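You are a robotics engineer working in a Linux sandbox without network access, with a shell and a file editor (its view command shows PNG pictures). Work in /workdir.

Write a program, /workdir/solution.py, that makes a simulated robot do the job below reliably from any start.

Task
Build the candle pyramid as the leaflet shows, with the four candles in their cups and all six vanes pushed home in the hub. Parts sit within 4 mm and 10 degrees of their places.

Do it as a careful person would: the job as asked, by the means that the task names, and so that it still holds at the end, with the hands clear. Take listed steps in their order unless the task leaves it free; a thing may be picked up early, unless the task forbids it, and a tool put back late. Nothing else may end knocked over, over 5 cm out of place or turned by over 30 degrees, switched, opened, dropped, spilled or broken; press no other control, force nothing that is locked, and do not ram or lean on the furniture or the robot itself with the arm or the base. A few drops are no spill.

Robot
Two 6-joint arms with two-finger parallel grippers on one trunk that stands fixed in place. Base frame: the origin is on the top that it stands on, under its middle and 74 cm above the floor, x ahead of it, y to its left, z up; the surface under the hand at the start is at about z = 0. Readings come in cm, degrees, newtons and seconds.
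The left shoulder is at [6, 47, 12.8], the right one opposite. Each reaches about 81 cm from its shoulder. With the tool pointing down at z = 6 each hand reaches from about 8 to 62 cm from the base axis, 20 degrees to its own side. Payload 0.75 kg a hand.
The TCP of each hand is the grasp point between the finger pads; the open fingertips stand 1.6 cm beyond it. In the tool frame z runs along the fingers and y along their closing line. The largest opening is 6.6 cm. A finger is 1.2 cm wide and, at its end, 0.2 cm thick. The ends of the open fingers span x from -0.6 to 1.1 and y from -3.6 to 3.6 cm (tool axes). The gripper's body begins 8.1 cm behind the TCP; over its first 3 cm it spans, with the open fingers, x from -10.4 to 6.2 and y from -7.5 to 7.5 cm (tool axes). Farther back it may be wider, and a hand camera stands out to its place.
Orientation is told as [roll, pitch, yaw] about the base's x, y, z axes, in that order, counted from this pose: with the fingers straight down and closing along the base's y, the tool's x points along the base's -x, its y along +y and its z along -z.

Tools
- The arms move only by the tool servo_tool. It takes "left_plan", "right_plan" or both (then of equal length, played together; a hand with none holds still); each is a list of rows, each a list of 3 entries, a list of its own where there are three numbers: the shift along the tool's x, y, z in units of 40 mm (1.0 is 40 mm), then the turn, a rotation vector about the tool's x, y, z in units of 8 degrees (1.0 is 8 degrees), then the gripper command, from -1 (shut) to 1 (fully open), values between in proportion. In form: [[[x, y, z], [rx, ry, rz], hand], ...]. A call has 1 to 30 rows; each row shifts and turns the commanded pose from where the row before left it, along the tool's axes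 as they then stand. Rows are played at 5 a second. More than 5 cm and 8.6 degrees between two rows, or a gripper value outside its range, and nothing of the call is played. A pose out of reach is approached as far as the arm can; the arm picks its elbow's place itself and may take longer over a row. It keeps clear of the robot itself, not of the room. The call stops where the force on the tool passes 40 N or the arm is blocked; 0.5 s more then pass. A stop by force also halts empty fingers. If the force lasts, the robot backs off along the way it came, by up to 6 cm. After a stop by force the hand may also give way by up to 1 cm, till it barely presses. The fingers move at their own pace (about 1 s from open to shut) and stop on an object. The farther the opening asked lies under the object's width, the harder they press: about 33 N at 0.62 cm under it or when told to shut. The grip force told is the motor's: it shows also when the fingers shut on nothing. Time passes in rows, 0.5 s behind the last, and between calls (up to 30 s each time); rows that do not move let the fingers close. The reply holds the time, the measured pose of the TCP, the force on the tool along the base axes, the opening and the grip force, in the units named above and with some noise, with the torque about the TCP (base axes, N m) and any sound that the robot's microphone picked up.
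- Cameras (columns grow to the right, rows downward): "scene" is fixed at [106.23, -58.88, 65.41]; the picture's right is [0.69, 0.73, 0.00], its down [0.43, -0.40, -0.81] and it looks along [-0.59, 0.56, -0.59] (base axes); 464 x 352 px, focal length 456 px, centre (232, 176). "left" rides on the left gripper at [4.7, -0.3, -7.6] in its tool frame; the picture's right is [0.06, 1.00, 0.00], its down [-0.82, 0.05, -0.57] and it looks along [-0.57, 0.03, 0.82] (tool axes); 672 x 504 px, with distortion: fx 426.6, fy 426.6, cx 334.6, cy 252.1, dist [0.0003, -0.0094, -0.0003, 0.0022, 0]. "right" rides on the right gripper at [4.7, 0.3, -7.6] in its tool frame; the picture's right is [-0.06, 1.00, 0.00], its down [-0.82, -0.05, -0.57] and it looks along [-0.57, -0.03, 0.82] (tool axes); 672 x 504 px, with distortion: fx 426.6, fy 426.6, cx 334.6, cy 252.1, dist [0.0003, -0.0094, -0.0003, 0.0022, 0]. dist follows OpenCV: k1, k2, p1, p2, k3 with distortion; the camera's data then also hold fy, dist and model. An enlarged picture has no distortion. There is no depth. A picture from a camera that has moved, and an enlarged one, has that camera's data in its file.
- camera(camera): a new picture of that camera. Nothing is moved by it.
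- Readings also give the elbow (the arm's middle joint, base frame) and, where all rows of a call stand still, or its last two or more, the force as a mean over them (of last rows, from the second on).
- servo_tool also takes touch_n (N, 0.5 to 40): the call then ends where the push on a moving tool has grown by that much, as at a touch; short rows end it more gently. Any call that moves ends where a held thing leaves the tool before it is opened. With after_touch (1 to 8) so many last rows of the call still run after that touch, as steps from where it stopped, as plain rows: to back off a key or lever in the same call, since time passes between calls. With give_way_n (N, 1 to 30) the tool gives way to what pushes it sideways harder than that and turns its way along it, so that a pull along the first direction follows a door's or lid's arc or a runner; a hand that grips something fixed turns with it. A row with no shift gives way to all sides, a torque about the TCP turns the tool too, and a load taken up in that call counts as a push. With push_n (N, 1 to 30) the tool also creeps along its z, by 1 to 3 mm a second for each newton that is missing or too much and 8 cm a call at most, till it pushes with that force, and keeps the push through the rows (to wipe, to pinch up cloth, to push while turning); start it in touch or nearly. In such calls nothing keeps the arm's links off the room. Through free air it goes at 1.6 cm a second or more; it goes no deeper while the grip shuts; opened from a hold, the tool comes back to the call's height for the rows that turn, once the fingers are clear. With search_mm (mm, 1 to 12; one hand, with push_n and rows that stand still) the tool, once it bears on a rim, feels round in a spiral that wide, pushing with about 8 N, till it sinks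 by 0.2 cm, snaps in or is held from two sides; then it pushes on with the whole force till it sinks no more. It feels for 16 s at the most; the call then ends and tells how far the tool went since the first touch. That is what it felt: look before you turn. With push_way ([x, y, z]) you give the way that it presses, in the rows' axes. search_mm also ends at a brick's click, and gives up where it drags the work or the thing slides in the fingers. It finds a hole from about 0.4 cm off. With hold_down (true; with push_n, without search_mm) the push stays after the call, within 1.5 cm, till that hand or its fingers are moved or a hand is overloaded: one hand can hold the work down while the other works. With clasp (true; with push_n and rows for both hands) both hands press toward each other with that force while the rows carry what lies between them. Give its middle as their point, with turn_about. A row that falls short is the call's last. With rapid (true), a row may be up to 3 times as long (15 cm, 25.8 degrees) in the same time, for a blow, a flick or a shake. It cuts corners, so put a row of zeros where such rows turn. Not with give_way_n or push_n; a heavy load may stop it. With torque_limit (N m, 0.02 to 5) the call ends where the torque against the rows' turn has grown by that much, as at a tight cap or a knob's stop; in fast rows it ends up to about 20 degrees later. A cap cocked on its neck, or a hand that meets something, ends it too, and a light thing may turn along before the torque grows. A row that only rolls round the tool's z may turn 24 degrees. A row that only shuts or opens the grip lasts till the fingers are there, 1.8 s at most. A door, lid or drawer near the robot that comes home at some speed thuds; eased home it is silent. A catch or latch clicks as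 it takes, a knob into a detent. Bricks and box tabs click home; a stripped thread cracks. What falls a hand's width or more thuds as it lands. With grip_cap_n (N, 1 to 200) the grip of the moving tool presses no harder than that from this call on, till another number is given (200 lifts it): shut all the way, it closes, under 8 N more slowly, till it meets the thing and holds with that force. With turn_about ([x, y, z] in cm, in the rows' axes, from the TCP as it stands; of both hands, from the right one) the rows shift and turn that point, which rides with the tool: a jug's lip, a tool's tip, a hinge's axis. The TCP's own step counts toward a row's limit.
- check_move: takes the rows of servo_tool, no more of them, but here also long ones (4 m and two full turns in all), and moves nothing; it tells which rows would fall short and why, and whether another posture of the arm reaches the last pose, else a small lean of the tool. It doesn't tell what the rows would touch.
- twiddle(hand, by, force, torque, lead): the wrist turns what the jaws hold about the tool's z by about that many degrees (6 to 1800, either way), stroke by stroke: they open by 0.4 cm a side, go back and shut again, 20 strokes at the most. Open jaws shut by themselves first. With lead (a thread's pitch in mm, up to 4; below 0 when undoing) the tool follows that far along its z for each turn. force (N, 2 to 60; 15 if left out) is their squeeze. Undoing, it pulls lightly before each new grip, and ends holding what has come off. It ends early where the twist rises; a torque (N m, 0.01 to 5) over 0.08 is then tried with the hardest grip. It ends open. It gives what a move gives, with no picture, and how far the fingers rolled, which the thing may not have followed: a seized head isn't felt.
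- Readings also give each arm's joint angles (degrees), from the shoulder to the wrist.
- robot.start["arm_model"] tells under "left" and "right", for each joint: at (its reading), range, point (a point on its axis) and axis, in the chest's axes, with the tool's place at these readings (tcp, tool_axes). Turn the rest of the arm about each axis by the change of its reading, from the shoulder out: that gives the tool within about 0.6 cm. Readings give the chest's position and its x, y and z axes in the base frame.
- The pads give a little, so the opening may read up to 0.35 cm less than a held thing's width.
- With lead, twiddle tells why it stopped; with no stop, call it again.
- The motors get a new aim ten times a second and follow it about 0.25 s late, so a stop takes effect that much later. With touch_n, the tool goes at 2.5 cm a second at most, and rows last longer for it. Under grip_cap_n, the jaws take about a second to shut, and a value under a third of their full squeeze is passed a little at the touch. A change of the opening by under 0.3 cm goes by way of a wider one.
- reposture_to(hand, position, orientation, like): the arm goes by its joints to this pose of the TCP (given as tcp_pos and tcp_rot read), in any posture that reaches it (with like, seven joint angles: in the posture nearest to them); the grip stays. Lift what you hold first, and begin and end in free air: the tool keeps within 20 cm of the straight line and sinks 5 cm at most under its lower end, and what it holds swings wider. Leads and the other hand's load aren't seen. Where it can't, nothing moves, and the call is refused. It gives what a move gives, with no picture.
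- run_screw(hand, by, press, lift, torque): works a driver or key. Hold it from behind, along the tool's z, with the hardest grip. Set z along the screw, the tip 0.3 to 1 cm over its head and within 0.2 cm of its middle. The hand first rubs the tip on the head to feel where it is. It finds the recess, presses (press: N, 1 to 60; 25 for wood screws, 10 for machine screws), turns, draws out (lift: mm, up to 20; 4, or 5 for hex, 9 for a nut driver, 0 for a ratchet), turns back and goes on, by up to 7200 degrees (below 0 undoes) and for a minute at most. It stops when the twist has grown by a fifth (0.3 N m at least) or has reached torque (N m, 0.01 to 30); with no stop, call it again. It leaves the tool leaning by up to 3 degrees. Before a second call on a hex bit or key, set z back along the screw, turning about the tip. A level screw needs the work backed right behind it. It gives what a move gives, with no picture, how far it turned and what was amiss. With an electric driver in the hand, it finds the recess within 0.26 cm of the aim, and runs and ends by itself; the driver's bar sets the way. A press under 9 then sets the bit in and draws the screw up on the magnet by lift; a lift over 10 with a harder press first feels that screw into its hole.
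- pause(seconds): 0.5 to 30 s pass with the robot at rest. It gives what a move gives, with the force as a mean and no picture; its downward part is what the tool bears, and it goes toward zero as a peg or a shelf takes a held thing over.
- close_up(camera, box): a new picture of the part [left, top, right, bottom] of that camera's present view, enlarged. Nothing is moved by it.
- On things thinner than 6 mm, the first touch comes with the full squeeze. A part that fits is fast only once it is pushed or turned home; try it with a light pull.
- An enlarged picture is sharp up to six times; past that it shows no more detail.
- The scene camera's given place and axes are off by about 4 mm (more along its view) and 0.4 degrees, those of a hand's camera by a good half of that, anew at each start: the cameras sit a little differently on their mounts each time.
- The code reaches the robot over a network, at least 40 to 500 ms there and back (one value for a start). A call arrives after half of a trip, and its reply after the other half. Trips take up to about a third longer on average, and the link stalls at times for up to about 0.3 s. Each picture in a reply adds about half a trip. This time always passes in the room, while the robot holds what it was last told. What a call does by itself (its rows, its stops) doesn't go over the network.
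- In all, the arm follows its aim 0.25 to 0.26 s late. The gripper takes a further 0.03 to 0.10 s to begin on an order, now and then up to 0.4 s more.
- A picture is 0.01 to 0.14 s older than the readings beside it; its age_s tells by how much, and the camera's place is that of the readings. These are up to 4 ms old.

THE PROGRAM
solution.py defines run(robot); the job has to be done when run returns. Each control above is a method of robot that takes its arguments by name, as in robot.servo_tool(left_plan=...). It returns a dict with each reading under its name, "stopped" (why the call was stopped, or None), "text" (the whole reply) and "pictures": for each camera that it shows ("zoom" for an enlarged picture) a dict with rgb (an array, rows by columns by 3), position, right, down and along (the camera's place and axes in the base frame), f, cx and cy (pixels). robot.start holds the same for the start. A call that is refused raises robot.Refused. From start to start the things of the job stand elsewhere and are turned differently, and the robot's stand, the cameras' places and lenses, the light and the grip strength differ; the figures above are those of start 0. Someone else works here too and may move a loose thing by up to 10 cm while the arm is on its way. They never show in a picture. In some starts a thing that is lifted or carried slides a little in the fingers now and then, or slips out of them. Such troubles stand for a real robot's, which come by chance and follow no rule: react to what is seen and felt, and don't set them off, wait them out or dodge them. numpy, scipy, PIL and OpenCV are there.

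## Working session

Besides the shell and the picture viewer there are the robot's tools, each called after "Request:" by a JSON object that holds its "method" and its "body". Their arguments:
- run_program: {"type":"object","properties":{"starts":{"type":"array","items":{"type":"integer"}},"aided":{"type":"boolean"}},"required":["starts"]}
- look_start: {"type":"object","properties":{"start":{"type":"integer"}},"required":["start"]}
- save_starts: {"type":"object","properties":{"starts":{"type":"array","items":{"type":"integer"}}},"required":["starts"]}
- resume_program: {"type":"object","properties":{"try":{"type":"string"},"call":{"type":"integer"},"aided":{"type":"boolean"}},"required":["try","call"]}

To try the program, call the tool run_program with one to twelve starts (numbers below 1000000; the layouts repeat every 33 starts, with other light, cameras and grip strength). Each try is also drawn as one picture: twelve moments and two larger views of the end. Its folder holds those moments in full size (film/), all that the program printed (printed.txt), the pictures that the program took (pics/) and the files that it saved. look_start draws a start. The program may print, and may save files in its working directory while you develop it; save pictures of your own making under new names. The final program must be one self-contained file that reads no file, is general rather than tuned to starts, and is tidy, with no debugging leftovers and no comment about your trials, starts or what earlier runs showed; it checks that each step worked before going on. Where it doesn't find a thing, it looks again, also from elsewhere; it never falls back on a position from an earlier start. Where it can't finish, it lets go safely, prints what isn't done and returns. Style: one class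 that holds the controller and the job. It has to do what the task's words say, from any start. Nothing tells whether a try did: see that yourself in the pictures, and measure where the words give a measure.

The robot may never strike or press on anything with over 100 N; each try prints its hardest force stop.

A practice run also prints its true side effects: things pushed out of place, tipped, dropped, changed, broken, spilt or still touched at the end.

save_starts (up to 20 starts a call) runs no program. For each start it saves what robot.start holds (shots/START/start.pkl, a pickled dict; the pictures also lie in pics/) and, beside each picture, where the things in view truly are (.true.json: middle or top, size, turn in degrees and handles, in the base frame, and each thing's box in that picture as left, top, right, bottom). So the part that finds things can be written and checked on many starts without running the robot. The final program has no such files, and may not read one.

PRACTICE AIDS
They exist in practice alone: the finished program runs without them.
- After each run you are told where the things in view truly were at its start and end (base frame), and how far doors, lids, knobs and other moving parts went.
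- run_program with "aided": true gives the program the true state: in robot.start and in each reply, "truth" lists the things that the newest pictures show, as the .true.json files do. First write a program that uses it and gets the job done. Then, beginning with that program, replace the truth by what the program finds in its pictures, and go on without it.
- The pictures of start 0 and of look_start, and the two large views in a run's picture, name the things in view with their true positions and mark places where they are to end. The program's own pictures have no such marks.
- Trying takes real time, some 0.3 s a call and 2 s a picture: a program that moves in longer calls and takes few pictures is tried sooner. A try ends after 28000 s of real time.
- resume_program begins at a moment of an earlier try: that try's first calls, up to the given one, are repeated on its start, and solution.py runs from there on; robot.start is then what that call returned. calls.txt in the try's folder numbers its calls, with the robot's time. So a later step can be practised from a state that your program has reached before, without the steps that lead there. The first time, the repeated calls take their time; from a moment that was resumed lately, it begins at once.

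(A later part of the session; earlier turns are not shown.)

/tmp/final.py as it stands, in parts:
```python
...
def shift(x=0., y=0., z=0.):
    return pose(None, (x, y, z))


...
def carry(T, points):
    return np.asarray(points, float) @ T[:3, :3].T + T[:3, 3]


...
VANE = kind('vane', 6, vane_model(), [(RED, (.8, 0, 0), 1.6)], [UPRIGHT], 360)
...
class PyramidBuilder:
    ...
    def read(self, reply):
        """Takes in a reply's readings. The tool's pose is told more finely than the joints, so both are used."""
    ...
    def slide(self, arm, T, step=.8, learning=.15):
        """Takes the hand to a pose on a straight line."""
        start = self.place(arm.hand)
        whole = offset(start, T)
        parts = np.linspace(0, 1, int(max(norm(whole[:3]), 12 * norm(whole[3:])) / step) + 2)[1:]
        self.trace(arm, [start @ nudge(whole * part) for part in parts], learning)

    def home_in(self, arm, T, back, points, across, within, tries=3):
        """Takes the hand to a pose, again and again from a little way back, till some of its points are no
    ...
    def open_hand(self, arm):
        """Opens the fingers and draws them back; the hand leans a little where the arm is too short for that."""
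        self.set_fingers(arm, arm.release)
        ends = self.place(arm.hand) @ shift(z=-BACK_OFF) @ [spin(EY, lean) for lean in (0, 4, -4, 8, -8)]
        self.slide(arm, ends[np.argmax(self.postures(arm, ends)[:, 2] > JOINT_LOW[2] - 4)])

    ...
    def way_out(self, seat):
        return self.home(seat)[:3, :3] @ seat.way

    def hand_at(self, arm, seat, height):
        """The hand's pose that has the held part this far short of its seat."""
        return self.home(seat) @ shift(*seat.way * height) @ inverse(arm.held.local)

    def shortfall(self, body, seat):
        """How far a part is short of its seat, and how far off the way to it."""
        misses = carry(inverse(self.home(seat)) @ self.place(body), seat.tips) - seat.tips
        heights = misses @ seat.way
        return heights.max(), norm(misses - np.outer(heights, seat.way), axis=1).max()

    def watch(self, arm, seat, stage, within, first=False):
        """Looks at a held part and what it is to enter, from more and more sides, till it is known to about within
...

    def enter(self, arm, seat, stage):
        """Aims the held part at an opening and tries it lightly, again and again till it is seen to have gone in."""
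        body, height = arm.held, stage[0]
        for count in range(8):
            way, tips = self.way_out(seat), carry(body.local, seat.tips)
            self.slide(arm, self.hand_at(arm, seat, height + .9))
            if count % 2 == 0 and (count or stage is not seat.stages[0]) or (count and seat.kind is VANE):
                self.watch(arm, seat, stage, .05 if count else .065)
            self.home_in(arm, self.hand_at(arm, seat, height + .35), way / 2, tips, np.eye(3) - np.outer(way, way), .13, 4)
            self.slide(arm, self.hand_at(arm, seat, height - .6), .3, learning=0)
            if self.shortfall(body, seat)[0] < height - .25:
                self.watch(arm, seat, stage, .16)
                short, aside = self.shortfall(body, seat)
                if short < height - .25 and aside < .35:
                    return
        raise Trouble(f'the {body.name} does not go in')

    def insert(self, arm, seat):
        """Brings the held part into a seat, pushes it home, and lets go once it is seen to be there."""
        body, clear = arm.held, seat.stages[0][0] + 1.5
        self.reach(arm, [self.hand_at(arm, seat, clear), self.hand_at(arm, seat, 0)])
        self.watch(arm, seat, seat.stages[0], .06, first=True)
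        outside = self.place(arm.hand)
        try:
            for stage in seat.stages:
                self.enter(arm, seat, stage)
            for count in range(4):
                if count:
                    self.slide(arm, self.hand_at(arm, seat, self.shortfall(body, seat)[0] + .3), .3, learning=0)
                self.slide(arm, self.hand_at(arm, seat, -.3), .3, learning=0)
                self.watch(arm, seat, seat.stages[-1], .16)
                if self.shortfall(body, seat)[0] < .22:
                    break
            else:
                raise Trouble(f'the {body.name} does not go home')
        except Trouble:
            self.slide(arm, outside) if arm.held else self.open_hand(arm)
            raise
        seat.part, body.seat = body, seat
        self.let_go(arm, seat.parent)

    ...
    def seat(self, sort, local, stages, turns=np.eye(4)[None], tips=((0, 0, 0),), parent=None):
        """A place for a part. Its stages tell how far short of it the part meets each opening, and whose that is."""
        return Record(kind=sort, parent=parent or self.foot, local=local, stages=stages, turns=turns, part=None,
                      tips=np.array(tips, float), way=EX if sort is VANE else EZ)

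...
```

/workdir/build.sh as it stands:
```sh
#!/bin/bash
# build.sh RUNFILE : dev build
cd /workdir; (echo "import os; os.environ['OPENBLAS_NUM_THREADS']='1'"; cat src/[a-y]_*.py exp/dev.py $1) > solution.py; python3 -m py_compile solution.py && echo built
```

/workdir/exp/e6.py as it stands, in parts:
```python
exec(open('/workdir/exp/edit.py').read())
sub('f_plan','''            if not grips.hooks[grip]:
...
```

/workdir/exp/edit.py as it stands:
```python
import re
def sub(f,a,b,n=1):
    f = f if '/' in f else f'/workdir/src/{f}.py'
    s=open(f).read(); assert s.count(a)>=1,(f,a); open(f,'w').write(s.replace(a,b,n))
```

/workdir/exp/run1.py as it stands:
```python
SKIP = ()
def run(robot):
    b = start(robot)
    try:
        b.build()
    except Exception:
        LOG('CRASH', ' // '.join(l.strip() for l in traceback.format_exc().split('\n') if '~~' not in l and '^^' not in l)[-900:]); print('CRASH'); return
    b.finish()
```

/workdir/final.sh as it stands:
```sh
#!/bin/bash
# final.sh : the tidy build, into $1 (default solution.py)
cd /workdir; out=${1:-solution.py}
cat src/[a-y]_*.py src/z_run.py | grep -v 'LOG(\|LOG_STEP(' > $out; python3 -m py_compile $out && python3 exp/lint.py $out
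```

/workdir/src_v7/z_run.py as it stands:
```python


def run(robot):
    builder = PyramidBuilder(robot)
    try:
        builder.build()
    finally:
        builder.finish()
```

```bash
cd /workdir; python3 - <<'E'
exec(open('/workdir/exp/edit.py').read())
sub('i_hand', '''    def enter(self, arm, seat, stage):
        """Aims the held part at an opening and tries it lightly, again and again till it is seen to have gone in."""
        body, height = arm.held, stage[0]
        for count in range(8):
            way, tips = self.way_out(seat), carry(body.local, seat.tips)
            self.slide(arm, self.hand_at(arm, seat, height + .9))
            if count % 2 == 0 and (count or stage is not seat.stages[0]) or (count and seat.kind is VANE):
                self.watch(arm, seat, stage, .05 if count else .065)
            self.home_in(arm, self.hand_at(arm, seat, height + .35), way / 2, tips, np.eye(3) - np.outer(way, way), .13, 4)
            self.slide(arm, self.hand_at(arm, seat, height - .6), .3, learning=0)
''', '''    def enter(self, arm, seat, stage):
        """Aims the held part at an opening and tries it lightly, again and again till it is seen to have gone in.

        A vane is aimed a little high, as the hub gives way upward but not downward."""
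        body, height, high = arm.held, stage[0], shift(z=.09 * (seat.kind is VANE))
        for count in range(8):
            way, tips = self.way_out(seat), carry(body.local, seat.tips)
            across = np.eye(3) - np.outer(way, way)
            self.slide(arm, self.hand_at(arm, seat, height + .9))
            if count % 2 == 0 and (count or stage is not seat.stages[0]) or (count and seat.kind is VANE):
                self.watch(arm, seat, stage, .05 if count else .065)
            self.home_in(arm, high @ self.hand_at(arm, seat, height + .35), way / 2, tips, across, .13, 4)
            self.slide(arm, high @ self.hand_at(arm, seat, height - .6), .3, learning=0)
''')
sub('i_hand', '''    def insert(self, arm, seat):
''', '''    def withdraw(self, arm, seat, outside):
        """Draws the held part back to a pose of the hand, and on till the loose frame is seen not to come along."""
        way, stage = self.way_out(seat), seat.stages[0]
        for farther in (0, 1.2, 2.4, 3.6):
            self.slide(arm, shift(*farther * way) @ outside)
            self.watch(arm, seat, stage, .16)
            LOG('withdrawn', farther, np.array(self.shortfall(arm.held, seat)))
            if self.shortfall(arm.held, seat)[0] > stage[0] + 1:
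                return

    def insert(self, arm, seat):
''')
sub('i_hand', "self.slide(arm, outside) if arm.held else self.open_hand(arm)", "self.withdraw(arm, seat, outside) if arm.held else self.open_hand(arm)")
E
./final.sh /tmp/final.py; grep -h "TROUBLE" runs/03[4-7]_*/log.txt | sed 's/.*TROUBLE//' | cut -c1-90 | sort | uniq -c | sort -rn
```

```text
unused globals ['run']
unused methods Record []
unused methods Trouble []
unused methods PyramidBuilder []
unused fields []
2630 lines; long: []
      8  there is no place to put the hub down
      8  the hub is not to be found
      8  the fingers did not get a good hold of the yoke
      8  no hand gets at a vane to turn the hub
      7  the yoke is not to be found
      6  no hand can bring the vane to its seat
      5  the vane is not where it was
      5  the post is not where it was
      4  the yoke is not where it was
      4  the vane does not go in
      3  the left arm cannot go straight there
      2  the yoke slipped out of the fingers
      2  the shaft cannot be seen well enough at its seat
      2  the right arm would touch the leaflet's stand
      2  the hub slipped out of the fingers
      1  the turntable slipped out of the fingers
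      1  the turntable is not where it was
      1  the turntable does not go in
      1  the left arm would touch the leaflet's stand
      1  the hub is not where it was
      1  the fingers did not get a good hold of the post
      1  the candle cannot be seen well enough at its seat
      1  a move was stopped: stopped in row 6 (left hand): the force on the tool passed its limit 
```

```bash
cd /workdir; ./build.sh exp/run1.py; rm -rf runs/037_*/pics; for s in 300 301 302 303 304 305 306 307 309 310 311; do rm -rf runs/038_start$s/pics; done; df -h . | tail -1
```

```text
built
/dev/vda        252G   11G   72G  13% /
```

Request:
{"method": "run_program", "body": {"starts": [213,217,221,223,225,226,229,230,199,222,261,224], "aided": true}}

```text
start 213: the program ran to its end; ended at 1327 s after 699 calls; force stops 0; side effects: none; picture: runs/039_start213/film.png
truly, at the start (base frame, cm): pyramid foot middle [46.1, -3.1, 2.9], turned -3.0 degrees; tree turntable middle [63.6, -12.5, 3.8], turned -80.0 degrees; turned post middle [54.0, -34.7, 2.2], turned 37.0 degrees; turned post middle [59.0, -34.7, 2.2], turned 37.0 degrees; pyramid yoke middle [63.8, 10.2, 2.0], turned -6.0 degrees; brass shaft middle [48.0, -30.2, 2.6], turned -180.0 degrees; small beeswax candle middle [41.0, -39.2, 4.3], turned 90.0 degrees; small beeswax candle middle [41.0, -34.4, 4.3], turned 90.0 degrees; small beeswax candle middle [41.0, -29.6, 4.3], turned 90.0 degrees; small beeswax candle middle [41.0, -24.8, 4.3], turned 90.0 degrees; vane hub middle [63.8, 1.1, 4.4], turned -147.0 degrees; pyramid vane middle [45.1, 10.3, 2.1], turned 90.0 degrees; pyramid vane middle [45.1, 16.5, 2.1], turned 90.0 degrees; pyramid vane middle [45.1, 22.7, 2.1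], turned 90.0 degrees; pyramid vane middle [45.1, 28.9, 2.1], turned 90.0 degrees; pyramid vane middle [59.1, 16.5, 2.1], turned 90.0 degrees
truly, at the end (base frame, cm): pyramid foot middle [46.1, -3.1, 2.9], turned -3.0 degrees; tree turntable middle [46.1, -3.1, 5.4], turned -4.0 degrees; turned post middle [40.0, -2.8, 10.0], turned 86.0 degrees; turned post middle [52.3, -3.4, 10.0], turned 87.0 degrees; pyramid yoke middle [46.2, -3.0, 16.1], turned -2.0 degrees; brass shaft middle [46.2, -3.1, 11.5], turned 105.0 degrees; small beeswax candle middle [41.3, -7.5, 5.9], turned -44.0 degrees; small beeswax candle middle [51.0, 1.4, 5.9], turned 45.0 degrees; small beeswax candle middle [50.6, -7.9, 5.9], turned 153.0 degrees; small beeswax candle middle [41.7, 1.7, 5.9], turned -36.0 degrees; vane hub middle [46.2, -3.1, 20.6], turned 17.0 degrees; pyramid vane middle [40.5, -4.8, 21.3], turned 108.0 degrees; pyramid vane middle [50.6, -7.2, 21.2], turned -133.0 degrees; pyramid vane middle [52.0, -1.4, 21.2], turned -74.0 degrees; pyramid vane middle [41.9, 1.1, 21.3], turned 47.0 degrees; pyramid vane middle [44.8, -8.9, 21.3], turned 167.0 degrees
The pyramid is built.

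start 217: the program ran to its end; ended at 1071 s after 715 calls; force stops 0; side effects: none; picture: runs/039_start217/film.png
truly, at the start (base frame, cm): pyramid foot middle [53.7, -7.6, 2.9], turned 148.0 degrees; tree turntable middle [67.3, -33.7, 3.8], turned 53.0 degrees; turned post middle [54.0, -36.5, 2.2], turned 151.0 degrees; turned post middle [59.0, -36.5, 2.2], turned 151.0 degrees; pyramid yoke middle [68.4, -4.7, 2.0], turned 91.0 degrees; brass shaft middle [48.0, -32.0, 2.6], turned 180.0 degrees; small beeswax candle middle [41.0, -41.0, 4.3], turned 90.0 degrees; small beeswax candle middle [41.0, -36.2, 4.3], turned 90.0 degrees; small beeswax candle middle [41.0, -31.4, 4.3], turned 90.0 degrees; small beeswax candle middle [41.0, -26.6, 4.3], turned 90.0 degrees; vane hub middle [32.1, -31.5, 3.0], turned 20.0 degrees; pyramid vane middle [45.2, 8.5, 2.1], turned 90.0 degrees; pyramid vane middle [45.2, 14.7, 2.1], turned 90.0 degrees; pyramid vane middle [45.2, 20.9, 2.1], turned 90.0 degrees; pyramid vane middle [45.2, 27.1, 2.1], turned 90.0 degrees; pyramid vane middle [59.2, 14.7, 2.1], turned 90.0 degrees
truly, at the end (base frame, cm): pyramid foot middle [53.7, -7.7, 2.9], turned 148.0 degrees; tree turntable middle [53.7, -7.7, 5.4], turned 147.0 degrees; turned post middle [58.9, -11.0, 10.0], turned 57.0 degrees; turned post middle [48.4, -4.4, 10.0], turned 57.0 degrees; pyramid yoke middle [53.7, -7.7, 16.1], turned 147.0 degrees; brass shaft middle [53.7, -7.7, 11.5], turned 76.0 degrees; small beeswax candle middle [47.2, -9.1, 5.9], turned -8.0 degrees; small beeswax candle middle [55.1, -14.1, 5.9], turned 92.0 degrees; small beeswax candle middle [60.1, -6.3, 5.9], turned 168.0 degrees; small beeswax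 candle middle [52.2, -1.3, 5.9], turned 90.0 degrees; vane hub middle [53.8, -7.8, 20.6], turned -156.0 degrees; pyramid vane middle [54.5, -1.8, 21.3], turned -6.0 degrees; pyramid vane middle [58.8, -11.4, 21.1], turned -126.0 degrees; pyramid vane middle [53.4, -13.8, 21.3], turned 179.0 degrees; pyramid vane middle [49.0, -4.3, 21.4], turned 56.0 degrees; pyramid vane middle [59.4, -5.4, 21.2], turned -66.0 degrees
The pyramid is built.

start 221: the program ran to its end; ended at 890 s after 648 calls; force stops 0; side effects: none; picture: runs/039_start221/film.png
truly, at the start (base frame, cm): pyramid foot middle [48.4, -10.5, 2.9], turned -2.0 degrees; tree turntable middle [67.5, -36.0, 3.8], turned 98.0 degrees; turned post middle [54.7, -35.7, 2.2], turned 64.0 degrees; turned post middle [59.7, -35.5, 2.2], turned 64.0 degrees; pyramid yoke middle [62.3, -3.9, 2.0], turned 92.0 degrees; brass shaft middle [48.6, -31.3, 2.6], turned -178.0 degrees; small beeswax candle middle [41.8, -40.5, 4.3], turned 92.0 degrees; small beeswax candle middle [41.7, -35.7, 4.3], turned 92.0 degrees; small beeswax candle middle [41.5, -30.9, 4.3], turned 92.0 degrees; small beeswax candle middle [41.4, -26.1, 4.3], turned 92.0 degrees; vane hub middle [40.9, -48.5, 3.0], turned 112.0 degrees; pyramid vane middle [44.6, 9.1, 2.1], turned 92.0 degrees; pyramid vane middle [44.4, 15.3, 2.1], turned 92.0 degrees; pyramid vane middle [44.3, 21.5, 2.1], turned 92.0 degrees; pyramid vane middle [44.1, 27.7, 2.1], turned 92.0 degrees; pyramid vane middle [58.4, 15.7, 2.1], turned 92.0 degrees
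truly, at the end (base frame, cm): pyramid foot middle [48.4, -10.5, 2.9], turned -2.0 degrees; tree turntable middle [48.3, -10.5, 5.4], turned 179.0 degrees; turned post middle [42.2, -10.3, 10.0], turned 88.0 degrees; turned post middle [54.6, -10.7, 10.0], turned 89.0 degrees; pyramid yoke middle [48.4, -10.5, 16.1], turned -2.0 degrees; brass shaft middle [48.4, -10.5, 11.5], turned 26.0 degrees; small beeswax candle middle [43.5, -15.0, 5.9], turned -38.0 degrees; small beeswax candle middle [43.8, -5.7, 5.9], turned 167.0 degrees; small beeswax candle middle [53.2, -6.1, 5.9], turned -133.0 degrees; small beeswax candle middle [52.8, -15.3, 5.9], turned 161.0 degrees; vane hub middle [48.4, -10.5, 20.6], turned -89.0 degrees; pyramid vane middle [43.2, -13.5, 21.3], turned 120.0 degrees; pyramid vane middle [48.4, -16.5, 21.2], turned -180.0 degrees; pyramid vane middle [53.7, -7.5, 21.2], turned -60.0 degrees; pyramid vane middle [43.2, -7.5, 21.3], turned 62.0 degrees; pyramid vane middle [53.6, -13.5, 21.2], turned -120.0 degrees
The pyramid is built.

start 223: the program ran to its end; ended at 949 s after 676 calls; force stops 0; side effects: none; picture: runs/039_start223/film.png
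truly, at the start (base frame, cm): pyramid foot middle [48.4, 4.8, 2.9], turned 92.0 degrees; tree turntable middle [58.1, -10.8, 3.8], turned -134.0 degrees; turned post middle [54.3, -26.5, 2.2], turned 25.0 degrees; turned post middle [59.3, -26.4, 2.2], turned 25.0 degrees; pyramid yoke middle [65.1, 12.8, 2.0], turned -63.0 degrees; brass shaft middle [48.2, -22.2, 2.6], turned -178.0 degrees; small beeswax candle middle [41.4, -31.4, 4.3], turned 92.0 degrees; small beeswax candle middle [41.3, -26.6, 4.3], turned 92.0 degrees; small beeswax candle middle [41.1, -21.8, 4.3], turned 92.0 degrees; small beeswax candle middle [41.0, -17.0, 4.3], turned 92.0 degrees; vane hub middle [41.3, -9.9, 4.4], turned 92.0 degrees; pyramid vane middle [44.2, 18.2, 2.1], turned 92.0 degrees; pyramid vane middle [44.0, 24.4, 2.1], turned 92.0 degrees; pyramid vane middle [43.8, 30.6, 2.1], turned 92.0 degrees; pyramid vane middle [43.6, 36.8, 2.1], turned 92.0 degrees; pyramid vane middle [58.0, 24.8, 2.1], turned 92.0 degrees
truly, at the end (base frame, cm): pyramid foot middle [48.4, 4.8, 2.9], turned 92.0 degrees; tree turntable middle [48.4, 4.8, 5.4], turned -89.0 degrees; turned post middle [48.6, -1.3, 10.0], turned 92.0 degrees; turned post middle [48.2, 11.1, 10.0], turned 91.0 degrees; pyramid yoke middle [48.4, 4.9, 16.1], turned -88.0 degrees; brass shaft middle [48.4, 4.9, 11.5], turned 36.0 degrees; small beeswax candle middle [43.8, 0.0, 5.9], turned -70.0 degrees; small beeswax candle middle [53.2, 0.3, 5.9], turned -107.0 degrees; small beeswax candle middle [43.6, 9.4, 5.9], turned -165.0 degrees; small beeswax candle middle [52.9, 9.7, 5.9], turned 80.0 degrees; vane hub middle [48.4, 5.0, 20.6], turned 159.0 degrees; pyramid vane middle [54.0, 2.7, 21.2],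 turned -112.0 degrees; pyramid vane middle [49.2, -1.0, 21.3], turned -171.0 degrees; pyramid vane middle [47.6, 10.9, 21.2], turned 8.0 degrees; pyramid vane middle [43.6, 1.3, 21.3], turned 129.0 degrees; pyramid vane middle [53.2, 8.7, 21.2], turned -52.0 degrees
The pyramid is built.

start 225: the program ran to its end; ended at 906 s after 684 calls; force stops 0; side effects: none; picture: runs/039_start225/film.png
truly, at the start (base frame, cm): pyramid foot middle [48.7, -4.9, 2.9], turned -171.0 degrees; tree turntable middle [71.3, -28.7, 3.8], turned 94.0 degrees; turned post middle [59.0, -32.4, 2.2], turned 26.0 degrees; turned post middle [64.0, -32.3, 2.2], turned 26.0 degrees; pyramid yoke middle [62.5, -21.3, 2.0], turned -5.0 degrees; brass shaft middle [52.9, -28.1, 2.6], turned -179.0 degrees; small beeswax candle middle [46.1, -37.2, 4.3], turned 91.0 degrees; small beeswax candle middle [46.0, -32.4, 4.3], turned 91.0 degrees; small beeswax candle middle [45.9, -27.6, 4.3], turned 91.0 degrees; small beeswax candle middle [45.8, -22.8, 4.3], turned 91.0 degrees; vane hub middle [39.3, -31.3, 3.0], turned -5.0 degrees; pyramid vane middle [49.2, 12.4, 2.1], turned 91.0 degrees; pyramid vane middle [49.1, 18.6, 2.1], turned 91.0 degrees; pyramid vane middle [48.9, 24.8, 2.1], turned 91.0 degrees; pyramid vane middle [48.8, 31.0, 2.1], turned 91.0 degrees; pyramid vane middle [63.1, 18.9, 2.1], turned 91.0 degrees
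truly, at the end (base frame, cm): pyramid foot middle [48.7, -4.9, 2.9], turned -171.0 degrees; tree turntable middle [48.7, -4.9, 5.4], turned -170.0 degrees; turned post middle [54.8, -3.9, 10.0], turned 99.0 degrees; turned post middle [42.6, -5.9, 10.0], turned 98.0 degrees; pyramid yoke middle [48.7, -4.9, 16.1], turned 9.0 degrees; brass shaft middle [48.7, -4.9, 11.5], turned 2.0 degrees; small beeswax candle middle [43.3, -1.1, 5.9], turned 16.0 degrees; small beeswax candle middle [52.6, 0.4, 5.9], turned 51.0 degrees; small beeswax candle middle [44.8, -10.3, 5.9], turned 172.0 degrees; small beeswax candle middle [54.1, -8.8, 5.9], turned 142.0 degrees; vane hub middle [48.8, -4.9, 20.6], turned -131.0 degrees; pyramid vane middle [50.7, -10.6, 21.3], turned -161.0 degrees; pyramid vane middle [44.8, -9.4, 21.3], turned 139.0 degrees; pyramid vane middle [52.9, -0.4, 21.2], turned -42.0 degrees; pyramid vane middle [42.9, -3.6, 21.3], turned 78.0 degrees; pyramid vane middle [54.7, -6.1, 21.2], turned -102.0 degrees
The pyramid is built.

start 226: the program ran to its end; ended at 1138 s after 732 calls; force stops 0; side effects: none; picture: runs/039_start226/film.png
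truly, at the start (base frame, cm): pyramid foot middle [52.6, -6.4, 2.9], turned -110.0 degrees; tree turntable middle [72.7, -21.7, 3.8], turned 168.0 degrees; turned post middle [58.7, -32.1, 2.2], turned 57.0 degrees; turned post middle [63.7, -32.1, 2.2], turned 57.0 degrees; pyramid yoke middle [67.2, 12.2, 2.0], turned 177.0 degrees; brass shaft middle [52.7, -27.7, 2.6], turned -179.0 degrees; small beeswax candle middle [45.8, -36.7, 4.3], turned 91.0 degrees; small beeswax candle middle [45.7, -31.9, 4.3], turned 91.0 degrees; small beeswax candle middle [45.7, -27.1, 4.3], turned 91.0 degrees; small beeswax candle middle [45.6, -22.3, 4.3], turned 91.0 degrees; vane hub middle [38.1, -39.6, 3.0], turned 88.0 degrees; pyramid vane middle [49.5, 12.8, 2.1], turned 91.0 degrees; pyramid vane middle [49.4, 19.0, 2.1], turned 91.0 degrees; pyramid vane middle [49.3, 25.2, 2.1], turned 91.0 degrees; pyramid vane middle [49.3, 31.4, 2.1], turned 91.0 degrees; pyramid vane middle [63.4, 19.1, 2.1], turned 91.0 degrees
truly, at the end (base frame, cm): pyramid foot middle [51.9, -5.8, 2.9], turned -123.0 degrees; tree turntable middle [51.9, -5.8, 5.4], turned -122.0 degrees; turned post middle [48.6, -11.0, 10.0], turned 58.0 degrees; turned post middle [55.3, -0.6, 10.0], turned 57.0 degrees; pyramid yoke middle [52.0, -5.7, 16.1], turned 57.0 degrees; brass shaft middle [51.9, -5.7, 11.5], turned 74.0 degrees; small beeswax candle middle [58.4, -4.3, 5.9], turned 84.0 degrees; small beeswax candle middle [45.5, -7.2, 5.9], turned 67.0 degrees; small beeswax candle middle [50.6, 0.6, 5.9], turned -164.0 degrees; small beeswax candle middle [53.3, -12.3, 5.9], turned 58.0 degrees; vane hub middle [52.0, -5.6, 20.6], turned -80.0 degrees; pyramid vane middle [51.0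, 0.4, 21.2], turned 10.0 degrees; pyramid vane middle [47.4, -9.4, 21.3], turned 131.0 degrees; pyramid vane middle [56.7, -1.7, 21.2], turned -50.0 degrees; pyramid vane middle [46.4, -3.5, 21.3], turned 71.0 degrees; pyramid vane middle [53.0, -11.5, 21.3], turned -170.0 degrees
The pyramid is built.

start 229: the program ran to its end; ended at 1022 s after 774 calls; force stops 0; side effects: none; picture: runs/039_start229/film.png
truly, at the start (base frame, cm): pyramid foot middle [47.7, 3.1, 2.9], turned 91.0 degrees; tree turntable middle [60.2, -12.3, 3.8], turned 32.0 degrees; turned post middle [53.1, -28.4, 2.2], turned 39.0 degrees; turned post middle [58.1, -28.3, 2.2], turned 39.0 degrees; pyramid yoke middle [61.2, 3.2, 2.0], turned 91.0 degrees; brass shaft middle [47.1, -23.9, 2.6], turned -179.0 degrees; small beeswax candle middle [40.2, -33.0, 4.3], turned 91.0 degrees; small beeswax candle middle [40.1, -28.2, 4.3], turned 91.0 degrees; small beeswax candle middle [40.1, -23.4, 4.3], turned 91.0 degrees; small beeswax candle middle [40.0, -18.6, 4.3], turned 91.0 degrees; vane hub middle [37.4, -41.2, 3.0], turned -134.0 degrees; pyramid vane middle [43.8, 16.5, 2.1], turned 91.0 degrees; pyramid vane middle [43.7, 22.7, 2.1], turned 91.0 degrees; pyramid vane middle [43.6, 28.9, 2.1], turned 91.0 degrees; pyramid vane middle [43.6, 35.1, 2.1], turned 91.0 degrees; pyramid vane middle [57.7, 22.9, 2.1], turned 91.0 degrees
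truly, at the end (base frame, cm): pyramid foot middle [47.7, 3.1, 2.9], turned 91.0 degrees; tree turntable middle [47.7, 3.1, 5.4], turned 91.0 degrees; turned post middle [47.9, -3.1, 10.0], turned 91.0 degrees; turned post middle [47.7, 9.3, 10.0], turned 91.0 degrees; pyramid yoke middle [47.8, 3.1, 16.1], turned 91.0 degrees; brass shaft middle [47.8, 3.1, 11.5], turned 48.0 degrees; small beeswax candle middle [43.1, -1.7, 5.9], turned -144.0 degrees; small beeswax candle middle [52.3, 7.8, 5.9], turned 101.0 degrees; small beeswax candle middle [52.4, -1.6, 5.9], turned -105.0 degrees; small beeswax candle middle [43.0, 7.6, 5.9], turned -167.0 degrees; vane hub middle [48.0, 3.2, 20.6], turned -38.0 degrees; pyramid vane middle [52.7, -0.5, 21.2], turned -128.0 degrees; pyramid vane middle [53.6, 5.4, 21.1], turned -69.0 degrees; pyramid vane middle [48.9, 9.2, 21.2], turned -8.0 degrees; pyramid vane middle [42.4, 1.0, 21.4], turned 113.0 degrees; pyramid vane middle [47.1, -2.7, 21.3], turned 172.0 degrees
The pyramid is built.

start 230: the program ran to its end; ended at 969 s after 686 calls; force stops 0; side effects: none; picture: runs/039_start230/film.png
truly, at the start (base frame, cm): pyramid foot middle [49.3, 3.8, 2.9], turned 91.0 degrees; tree turntable middle [68.2, -13.1, 3.8], turned 79.0 degrees; turned post middle [54.6, -27.6, 2.2], turned 37.0 degrees; turned post middle [59.6, -27.6, 2.2], turned 37.0 degrees; pyramid yoke middle [66.3, 4.9, 2.0], turned 87.0 degrees; brass shaft middle [48.6, -23.2, 2.6], turned -179.0 degrees; small beeswax candle middle [41.6, -32.2, 4.3], turned 91.0 degrees; small beeswax candle middle [41.6, -27.4, 4.3], turned 91.0 degrees; small beeswax candle middle [41.5, -22.6, 4.3], turned 91.0 degrees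; small beeswax candle middle [41.5, -17.8, 4.3], turned 91.0 degrees; vane hub middle [41.9, -10.7, 4.4], turned 91.0 degrees; pyramid vane middle [45.3, 17.3, 2.1], turned 91.0 degrees; pyramid vane middle [45.3, 23.5, 2.1], turned 91.0 degrees; pyramid vane middle [45.2, 29.7, 2.1], turned 91.0 degrees; pyramid vane middle [45.2, 35.9, 2.1], turned 91.0 degrees; pyramid vane middle [59.3, 23.6, 2.1], turned 91.0 degrees
truly, at the end (base frame, cm): pyramid foot middle [49.3, 3.8, 2.9], turned 91.0 degrees; tree turntable middle [49.3, 3.8, 5.4], turned 89.0 degrees; turned post middle [49.3, -2.4, 10.0], turned 91.0 degrees; turned post middle [49.2, 10.0, 10.0], turned 89.0 degrees; pyramid yoke middle [49.3, 3.8, 16.1], turned 91.0 degrees; brass shaft middle [49.3, 3.8, 11.5], turned 77.0 degrees; small beeswax candle middle [53.9, 8.6, 5.9], turned 110.0 degrees; small beeswax candle middle [54.0, -0.8, 5.9], turned 55.0 degrees; small beeswax candle middle [44.7, -0.8, 5.9], turned 69.0 degrees; small beeswax candle middle [44.6, 8.5, 5.9], turned 165.0 degrees; vane hub middle [49.4, 3.7, 20.6], turned -161.0 degrees; pyramid vane middle [43.7, 1.8, 21.3], turned 109.0 degrees; pyramid vane middle [55.1, 5.6, 21.2], turned -71.0 degrees; pyramid vane middle [50.6, 9.6, 21.3], turned -11.0 degrees; pyramid vane middle [44.9, 7.7, 21.4], turned 50.0 degrees; pyramid vane middle [54.1, -0.3, 21.2], turned -129.0 degrees
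The pyramid is built.

start 199: the program ran to its end; ended at 1048 s after 749 calls; force stops 0; side effects: none; picture: runs/039_start199/film.png
truly, at the start (base frame, cm): pyramid foot middle [51.7, 5.3, 2.9], turned 6.0 degrees; tree turntable middle [59.1, -11.5, 3.8], turned 90.0 degrees; turned post middle [53.6, -27.0, 2.2], turned 78.0 degrees; turned post middle [58.6, -27.0, 2.2], turned 78.0 degrees; pyramid yoke middle [70.5, -15.4, 1.2], turned -88.0 degrees; brass shaft middle [47.7, -22.4, 2.6], turned 180.0 degrees; small beeswax candle middle [40.6, -31.4, 4.3], turned 90.0 degrees; small beeswax candle middle [40.6, -26.6, 4.3], turned 90.0 degrees; small beeswax candle middle [40.6, -21.8, 4.3], turned 90.0 degrees; small beeswax candle middle [40.6, -17.0, 4.3], turned 90.0 degrees; vane hub middle [31.7, -28.3, 3.0], turned -61.0 degrees; pyramid vane middle [45.0, 18.1, 2.1], turned 90.0 degrees; pyramid vane middle [45.0, 24.3, 2.1], turned 90.0 degrees; pyramid vane middle [45.0, 30.5, 2.1], turned 90.0 degrees; pyramid vane middle [45.0, 36.7, 2.1], turned 90.0 degrees; pyramid vane middle [59.0, 24.2, 2.1], turned 90.0 degrees
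truly, at the end (base frame, cm): pyramid foot middle [51.7, 5.3, 2.9], turned 6.0 degrees; tree turntable middle [51.7, 5.3, 5.4], turned 54.0 degrees; turned post middle [57.9, 6.0, 10.0], turned 16.0 degrees; turned post middle [45.6, 4.8, 10.0], turned 95.0 degrees; pyramid yoke middle [51.7, 5.3, 16.1], turned 6.0 degrees; brass shaft middle [51.8, 5.3, 11.5], turned 100.0 degrees; small beeswax candle middle [46.6, 9.5, 5.9], turned 115.0 degrees; small beeswax candle middle [47.6, 0.3, 5.9], turned 15.0 degrees; small beeswax candle middle [56.8, 1.1, 5.9], turned -139.0 degrees; small beeswax candle middle [55.9, 10.5, 5.9], turned 70.0 degrees; vane hub middle [51.9, 5.3, 20.6], turned -11.0 degrees; pyramid vane middle [57.8, 4.0, 21.2], turned -102.0 degrees; pyramid vane middle [55.9, 9.8, 21.2], turned -42.0 degrees; pyramid vane middle [50.0, 11.1, 21.3], turned 18.0 degrees; pyramid vane middle [47.9, 0.8, 21.3], turned 140.0 degrees; pyramid vane middle [53.7, -0.4, 21.2], turned -162.0 degrees
The pyramid is built.

start 222: the program ran to its end; ended at 1250 s after 554 calls; force stops 0; side effects: pyr yoke on the floor; picture: runs/039_start222/film.png
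truly, at the start (base frame, cm): pyramid foot middle [57.2, 4.1, 2.9], turned -3.0 degrees; tree turntable middle [59.1, -11.9, 3.8], turned 89.0 degrees; turned post middle [53.4, -27.4, 2.2], turned 162.0 degrees; turned post middle [58.4, -27.4, 2.2], turned 162.0 degrees; pyramid yoke middle [70.8, 12.8, 0.6], turned 89.0 degrees; brass shaft middle [47.5, -22.8, 2.6], turned 179.0 degrees; small beeswax candle middle [40.3, -31.7, 4.3], turned 89.0 degrees; small beeswax candle middle [40.4, -26.9, 4.3], turned 89.0 degrees; small beeswax candle middle [40.4, -22.1, 4.3], turned 89.0 degrees; small beeswax candle middle [40.5, -17.3, 4.3], turned 89.0 degrees; vane hub middle [66.1, -22.0, 4.4], turned -115.0 degrees; pyramid vane middle [45.2, 17.8, 2.1], turned 89.0 degrees; pyramid vane middle [45.2, 24.0, 2.1], turned 89.0 degrees; pyramid vane middle [45.3, 30.2, 2.1], turned 89.0 degrees; pyramid vane middle [45.4, 36.4, 2.1], turned 89.0 degrees; pyramid vane middle [59.2, 23.8, 2.1], turned 89.0 degrees
truly, at the end (base frame, cm): pyramid foot middle [57.2, 4.1, 2.9], turned -3.0 degrees; tree turntable middle [57.3, 4.1, 5.4], turned 177.0 degrees; turned post middle [63.4, 3.8, 10.0], turned 67.0 degrees; turned post middle [51.0, 4.5, 10.0], turned 87.0 degrees; brass shaft middle [47.5, -22.8, 2.6], turned 179.0 degrees; small beeswax candle middle [40.3, -31.7, 4.3], turned 89.0 degrees; small beeswax candle middle [40.4, -26.9, 4.3], turned 89.0 degrees; small beeswax candle middle [40.4, -22.1, 4.3], turned 89.0 degrees; small beeswax candle middle [40.5, -17.3, 4.3], turned 89.0 degrees; vane hub middle [66.1, -22.0, 4.4], turned -115.0 degrees; pyramid vane middle [45.2, 17.8, 2.1], turned 89.0 degrees; pyramid vane middle [45.2, 24.0,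 2.1], turned 89.0 degrees; pyramid vane middle [45.3, 30.2, 2.1], turned 89.0 degrees; pyramid vane middle [45.4, 36.4, 2.1], turned 89.0 degrees; pyramid vane middle [59.2, 23.8, 2.1], turned 89.0 degrees; pyramid vane middle [59.3, 30.0, 2.1], turned 89.0 degrees
Not done: yoke, shaft, candle, candle, candle, candle, hub, vane, vane, vane, vane, vane, vane. Last trouble: the yoke is not to be found.

start 261: the program ran to its end; ended at 1080 s after 766 calls; force stops 0; side effects: none; picture: runs/039_start261/film.png
truly, at the start (base frame, cm): pyramid foot middle [48.4, 5.1, 2.9], turned 90.0 degrees; tree turntable middle [62.4, -10.8, 3.8], turned -164.0 degrees; turned post middle [53.3, -26.4, 2.2], turned 39.0 degrees; turned post middle [58.3, -26.4, 2.2], turned 39.0 degrees; pyramid yoke middle [69.1, 7.6, 1.5], turned 95.0 degrees; brass shaft middle [47.4, -21.9, 2.6], turned 180.0 degrees; small beeswax candle middle [40.3, -30.9, 4.3], turned 90.0 degrees; small beeswax candle middle [40.3, -26.1, 4.3], turned 90.0 degrees; small beeswax candle middle [40.3, -21.3, 4.3], turned 90.0 degrees; small beeswax candle middle [40.3, -16.5, 4.3], turned 90.0 degrees; vane hub middle [31.8, -30.4, 3.0], turned -101.0 degrees; pyramid vane middle [44.7, 18.6, 2.1], turned 90.0 degrees; pyramid vane middle [44.7, 24.8, 2.1], turned 90.0 degrees; pyramid vane middle [44.7, 31.0, 2.1], turned 90.0 degrees; pyramid vane middle [44.8, 37.2, 2.1], turned 90.0 degrees; pyramid vane middle [58.7, 24.8, 2.1], turned 90.0 degrees
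truly, at the end (base frame, cm): pyramid foot middle [48.4, 5.1, 2.9], turned 90.0 degrees; tree turntable middle [48.4, 5.1, 5.4], turned -91.0 degrees; turned post middle [48.4, 11.3, 10.0], turned 89.0 degrees; turned post middle [48.4, -1.1, 10.0], turned 90.0 degrees; pyramid yoke middle [48.5, 5.0, 16.1], turned -90.0 degrees; brass shaft middle [48.4, 5.0, 11.5], turned 48.0 degrees; small beeswax candle middle [43.8, 0.5, 5.9], turned -68.0 degrees; small beeswax candle middle [53.0, 9.8, 5.9], turned 86.0 degrees; small beeswax candle middle [53.0, 0.5, 5.9], turned -123.0 degrees; small beeswax candle middle [43.8, 9.8, 5.9], turned -170.0 degrees; vane hub middle [48.5, 4.9, 20.6], turned 23.0 degrees; pyramid vane middle [42.9, 2.6, 21.3], turned 113.0 degrees; pyramid vane middle [54.1, 7.2, 21.2], turned -68.0 degrees; pyramid vane middle [49.3, 10.9, 21.3], turned -7.0 degrees; pyramid vane middle [43.7, 8.6, 21.3], turned 53.0 degrees; pyramid vane middle [53.3, 1.3, 21.2], turned -125.0 degrees
The pyramid is built.

start 224: the program ran to its end; ended at 982 s after 638 calls; force stops 0; side effects: none; picture: runs/039_start224/film.png
truly, at the start (base frame, cm): pyramid foot middle [42.8, 6.0, 2.9], turned -2.0 degrees; tree turntable middle [34.8, -31.4, 3.5], turned -177.0 degrees; turned post middle [54.4, -25.1, 2.2], turned 16.0 degrees; turned post middle [59.4, -25.1, 2.2], turned 16.0 degrees; pyramid yoke middle [62.3, 6.5, 2.0], turned 91.0 degrees; brass shaft middle [48.4, -20.8, 2.6], turned -179.0 degrees; small beeswax candle middle [41.5, -29.9, 4.3], turned 91.0 degrees; small beeswax candle middle [41.4, -25.1, 4.3], turned 91.0 degrees; small beeswax candle middle [41.4, -20.3, 4.3], turned 91.0 degrees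; small beeswax candle middle [41.3, -15.5, 4.3], turned 91.0 degrees; vane hub middle [61.0, -8.1, 4.4], turned -111.0 degrees; pyramid vane middle [44.8, 19.7, 2.1], turned 91.0 degrees; pyramid vane middle [44.7, 25.9, 2.1], turned 91.0 degrees; pyramid vane middle [44.6, 32.1, 2.1], turned 91.0 degrees; pyramid vane middle [44.4, 38.3, 2.1], turned 91.0 degrees; pyramid vane middle [58.7, 26.1, 2.1], turned 91.0 degrees
truly, at the end (base frame, cm): pyramid foot middle [42.9, 6.0, 2.9], turned -2.0 degrees; tree turntable middle [42.8, 6.0, 5.4], turned -1.0 degrees; turned post middle [36.7, 6.3, 10.0], turned 88.0 degrees; turned post middle [49.1, 5.8, 10.0], turned 88.0 degrees; pyramid yoke middle [42.9, 6.0, 16.1], turned 178.0 degrees; brass shaft middle [42.9, 6.0, 11.5], turned 71.0 degrees; small beeswax candle middle [38.0, 1.6, 5.9], turned 159.0 degrees; small beeswax candle middle [38.4, 10.9, 5.9], turned 92.0 degrees; small beeswax candle middle [47.4, 1.2, 5.9], turned 126.0 degrees; small beeswax candle middle [47.7, 10.5, 5.9], turned 42.0 degrees; vane hub middle [42.9, 5.9, 20.6], turned 146.0 degrees; pyramid vane middle [48.4, 8.5, 21.2], turned -65.0 degrees; pyramid vane middle [47.9, 2.5, 21.2], turned -123.0 degrees; pyramid vane middle [42.5, -0.1, 21.3], turned 179.0 degrees; pyramid vane middle [38.0, 9.4, 21.3], turned 56.0 degrees; pyramid vane middle [43.5, 11.9, 21.3], turned -4.0 degrees
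The pyramid is built.
```

```bash
cd /workdir; cp -r src src_v8; cp solution_v7_final.py solution.py; python3 exp/t51.py '039' | head -30; grep "TROUBLE\|LOST\|CRASH\|TEXT\|withdrawn" runs/039_*/log.txt | cut -c15-150; grep -v "look\|doubt" runs/039_start222/log.txt | cut -c1-260 | head -70
```

```text
93 [-0.042 -0.02  -3.306  0.765  0.108  0.71 ] [ 0.071  0.056 41.227  0.079  0.055  0.454]
z -1 -0.1 14 0.43 0.1
z -0.1 -0.06 20 0.75 0.12
z -0.06 -0.02 24 0.96 0.09
z -0.02 0.02 14 0.71 0.1
z 0.02 0.06 11 0.55 0.14
z 0.06 0.1 9 0.67 0.11
z 0.1 1 1 0.0 0.27
side -1 -0.1 8 0.62 0.11
side -0.1 -0.06 16 0.81 0.11
side -0.06 -0.02 22 0.64 0.11
side -0.02 0.02 24 0.79 0.1
side 0.02 0.06 12 0.58 0.1
side 0.06 0.1 11 0.73 0.11
head -90 -60 7 0.57 0.18
head -60 -40 13 0.77 0.12
head -40 -20 17 1.0 0.09
head -20 0 15 0.8 0.09
head 0 20 14 0.64 0.1
head 20 40 8 0.5 0.12
head 40 60 10 0.5 0.12
head 60 90 9 0.56 0.08
all 93 meanz -0.42 [ 1.56 -0.97  0.84 -1.85  0.87] [0.46 0.48 0.68 0.63 0.83]
left 50 meanz -0.35 [ 3.33 -0.6   1.86 -2.38  0.33] [0.96 0.73 1.28 1.02 1.2 ]
mid 20 meanz -0.4 [ 0.24 -3.58  0.11 -3.27  1.12] [1.09 3.98 2.11 3.62 2.69]
right 23 meanz -0.59 [ 0.48 -0.38  3.19 -1.85  7.41] [0.8  1.09 2.55 1.1  4.82]
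199/log.txt:[68 140s] LOST yoke [58.68 15.26  2.49]
213/log.txt:[31 68s] TEXT servo_tool stopped in row 1 (right hand): the held thing left the tool; the commanded pose is now the measured
213/log.txt:[31 68s] LOST turntable [ 63.84 -12.48   4.  ]
213/log.txt:[33 70s] TROUBLE the turntable slipped out of the fingers
217/log.txt:[135 194s] TROUBLE no hand can bring the yoke to its seat
222/log.txt:[36 72s] TROUBLE the fingers did not get a good hold of the yoke
222/log.txt:[68 135s] TROUBLE the fingers did not get a good hold of the yoke
222/log.txt:[99 190s] TEXT servo_tool None heard: thud
222/log.txt:[99 190s] TROUBLE the fingers did not get a good hold of the yoke
222/log.txt:[117 221s] LOST yoke [71.87 13.35  0.59]
222/log.txt:[248 483s] TROUBLE the yoke is not to be found
222/log.txt:[281 554s] LOST yoke [ 71.83 -11.46   1.35]
222/log.txt:[281 554s] TROUBLE the yoke is not where it was
222/log.txt:[328 669s] TROUBLE the yoke is not to be found
222/log.txt:[354 715s] TROUBLE no hand can bring the yoke to its seat
222/log.txt:[371 753s] LOST yoke [72.    3.95  1.45]
222/log.txt:[413 890s] LOST yoke [ 76.95 -28.66   1.2 ]
222/log.txt:[413 890s] TROUBLE the yoke is not where it was
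222/log.txt:[460 1006s] TROUBLE the yoke is not to be found
222/log.txt:[506 1126s] TROUBLE the yoke is not to be found
222/log.txt:[552 1236s] TROUBLE the yoke is not to be found
226/log.txt:[71 176s] TEXT servo_tool stopped in row 10 (right hand): the held thing left the tool; the commanded pose is now the measur
226/log.txt:[71 176s] LOST yoke [43.77  8.61 14.95]
226/log.txt:[73 179s] TROUBLE the yoke slipped out of the fingers
226/log.txt:[315 518s] withdrawn 0 [2.41 0.28]
226/log.txt:[315 518s] TROUBLE the right arm cannot go straight there
229/log.txt:[33 53s] TEXT servo_tool stopped in row 1 (right hand): the held thing left the tool; the commanded pose is now the measured
229/log.txt:[33 53s] LOST turntable [ 60.67 -11.91   4.19]
229/log.txt:[35 55s] TROUBLE the turntable slipped out of the fingers
230/log.txt:[100 145s] TROUBLE the post cannot be seen well enough at its seat
230/log.txt:[126 186s] TROUBLE the post cannot be seen well enough at its seat
261/log.txt:[29 52s] TROUBLE the fingers did not get a good hold of the yoke
261/log.txt:[53 87s] LOST yoke [69.91  8.29  1.35]
[0 0s] start
[16 12s] candle adopt False 0.83
[17 12s] group (0.8, np.float64(0.8))
[19 33s] group (0.84, np.float64(0.8))
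[20 33s] group (0.85, np.float64(0.6))
[22 41s] group (0.86, np.float64(0.8))
[22 41s] TRUTH foot d[ 0.27 -0.08 -0.01] | turntable d[ 0.22 -0.17 -0.02] | post d[ 0.2  -0.16 -0.01] | post d[ 0.19 -0.08 -0.02] | yoke d[ 0.27 -0.14 -0.  ] | shaft d[ 0.2  -0.24 -0.01] | candle d[ 0.26 -0.04 -0.  ] | candle d[ 0.25 -0.05 -0.01] | candle d[ 0
[22 41s] STEP 0 cpu 11 real 95 MB 160
[22 41s] STEP 0 cpu 12 real 97 MB 160
[22 41s] prepare yoke None ('left', np.float64(4.9), 'left', np.float64(2.0))
[25 54s] moved [-0.   -0.05  0.01] [-0.08  0.35 -0.1 ]
[26 57s]   home_in [-0.04 -0.08 -0.08]
[27 60s]   home_in [ 0.13 -0.27  0.58]
[29 62s]   home_in [ 0.07 -0.18  0.56]
[31 65s]   home_in [ 0.09 -0.11  0.56]
[33 67s]   home_in [ 0.06 -0.1   0.54]
[34 68s] gripped yoke 0.02 1.05 24.0 0
[36 72s] TROUBLE the fingers did not get a good hold of the yoke
[36 72s] STEP 0 cpu 18 real 156 MB 160
[52 101s] STEP 0 cpu 19 real 203 MB 160
[52 101s] prepare yoke None ('left', np.float64(5.7), 'left', np.float64(1.8))
[55 114s] moved [0.02 0.06 0.04] [ 0.    0.26 -0.28]
[56 117s]   home_in [-0.15 -0.07 -0.4 ]
[58 120s]   home_in [-0.03 -0.05 -0.13]
[59 122s]   home_in [ 0.07 -0.13  0.59]
[61 125s]   home_in [ 0.17 -0.14  0.57]
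[63 127s]   home_in [ 0.19 -0.06  0.55]
[65 130s]   home_in [ 0.14 -0.02  0.57]
[66 131s] gripped yoke 0.0 1.05 25.8 0
[68 135s] TROUBLE the fingers did not get a good hold of the yoke
[68 135s] STEP 0 cpu 28 real 268 MB 160
[83 157s] STEP 0 cpu 28 real 312 MB 160
[83 157s] prepare yoke None ('left', np.float64(7.3), 'left', np.float64(1.7))
[86 170s] moved [-0.03  0.03 -0.04] [-0.09  0.25 -0.2 ]
[87 173s]   home_in [-0.21  0.08 -0.48]
[89 175s]   home_in [-0.2   0.14 -0.23]
[90 178s]   home_in [ 0.18 -0.21  0.6 ]
[92 180s]   home_in [ 0.15 -0.06  0.57]
[94 183s]   home_in [ 0.2  -0.12  0.57]
[96 185s]   home_in [ 0.28 -0.1   0.56]
[97 187s] gripped yoke 0.0 1.05 25.7 0
[99 190s] TEXT servo_tool None heard: thud
[99 190s] TROUBLE the fingers did not get a good hold of the yoke
[99 190s] STEP 0 cpu 37 real 374 MB 160
[117 221s] LOST yoke [71.87 13.35  0.59]
[154 329s] STEP 0 cpu 69 real 602 MB 171
[154 329s] STEP 0 cpu 69 real 602 MB 171
[154 329s] prepare hub 1.68 None
[154 329s] STEP 0 cpu 69 real 602 MB 171
[154 329s] plan turntable right 2.61 direct
[158 340s] moved [-0.05  0.08  0.01] [0.   0.17 0.01]
[159 344s]   home_in [-0.   -0.05 -0.16]
[160 346s]   home_in [-0.07  0.04 -0.08]
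[161 347s] gripped turntable 1.66 1.78 33.0 0
[169 366s] TRUTH foot [57.2, 4.1, 2.9] t0 d[ 0.36 -0.07 -0.02] | turntable [57.3, 4.2, 7.7] t1 d[ 0.44 -0.11 -0.09] | 
[171 368s]   home_in [-0.06 -0.08  0.  ]
[172 370s] peck turntable 1 [0.33 0.06] [1.3, 0.6, 1.4]
[175 370s] TRUTH foot [57.2, 4.1, 2.9] t0 d[ 0.38 -0.08 -0.03] | turntable [57.1, 4.1, 5.7] t0 d[ 0.44 -0.02  0.04] | 
[175 370s] seen [0.37 0.05]
[179 373s] TRUTH foot [57.2, 4.1, 2.9] t0 d[ 0.37 -0.08 -0.03] | turntable [57.3, 4.1, 5.4] t0 d[ 0.35 -0.05 -0.02] | 
[179 373s] in [0.01 0.1 ] [3.1, 2.2, 4.8]
[184 379s] TRUTH turntable [57.3, 4.1, 5.4] t0 d[ 0.38 -0.03  0.01] | 
[184 379s] MISFIT tu0.4
[184 379s] STEP 1 cpu 71 real 707 MB 171
[184 379s] plan post right 5.2 direct
[187 387s] moved [0.03 0.03 0.01] [-0.07 -0.06  0.  ]
[188 390s]   home_in [-0.06  0.12 -0.17]
[189 393s]   home_in [-0.01  0.12  0.13]
[190 394s] gripped post 1.46 1.58 33.1 0
[200 414s] TRUTH foot [57.2, 4.1, 2.9] t0 d[ 0.37 -0.04 -0.01] | post [63.1, 3.6, 12.8] t2 d[ 0.39 -0.03  0.  ] | 
```

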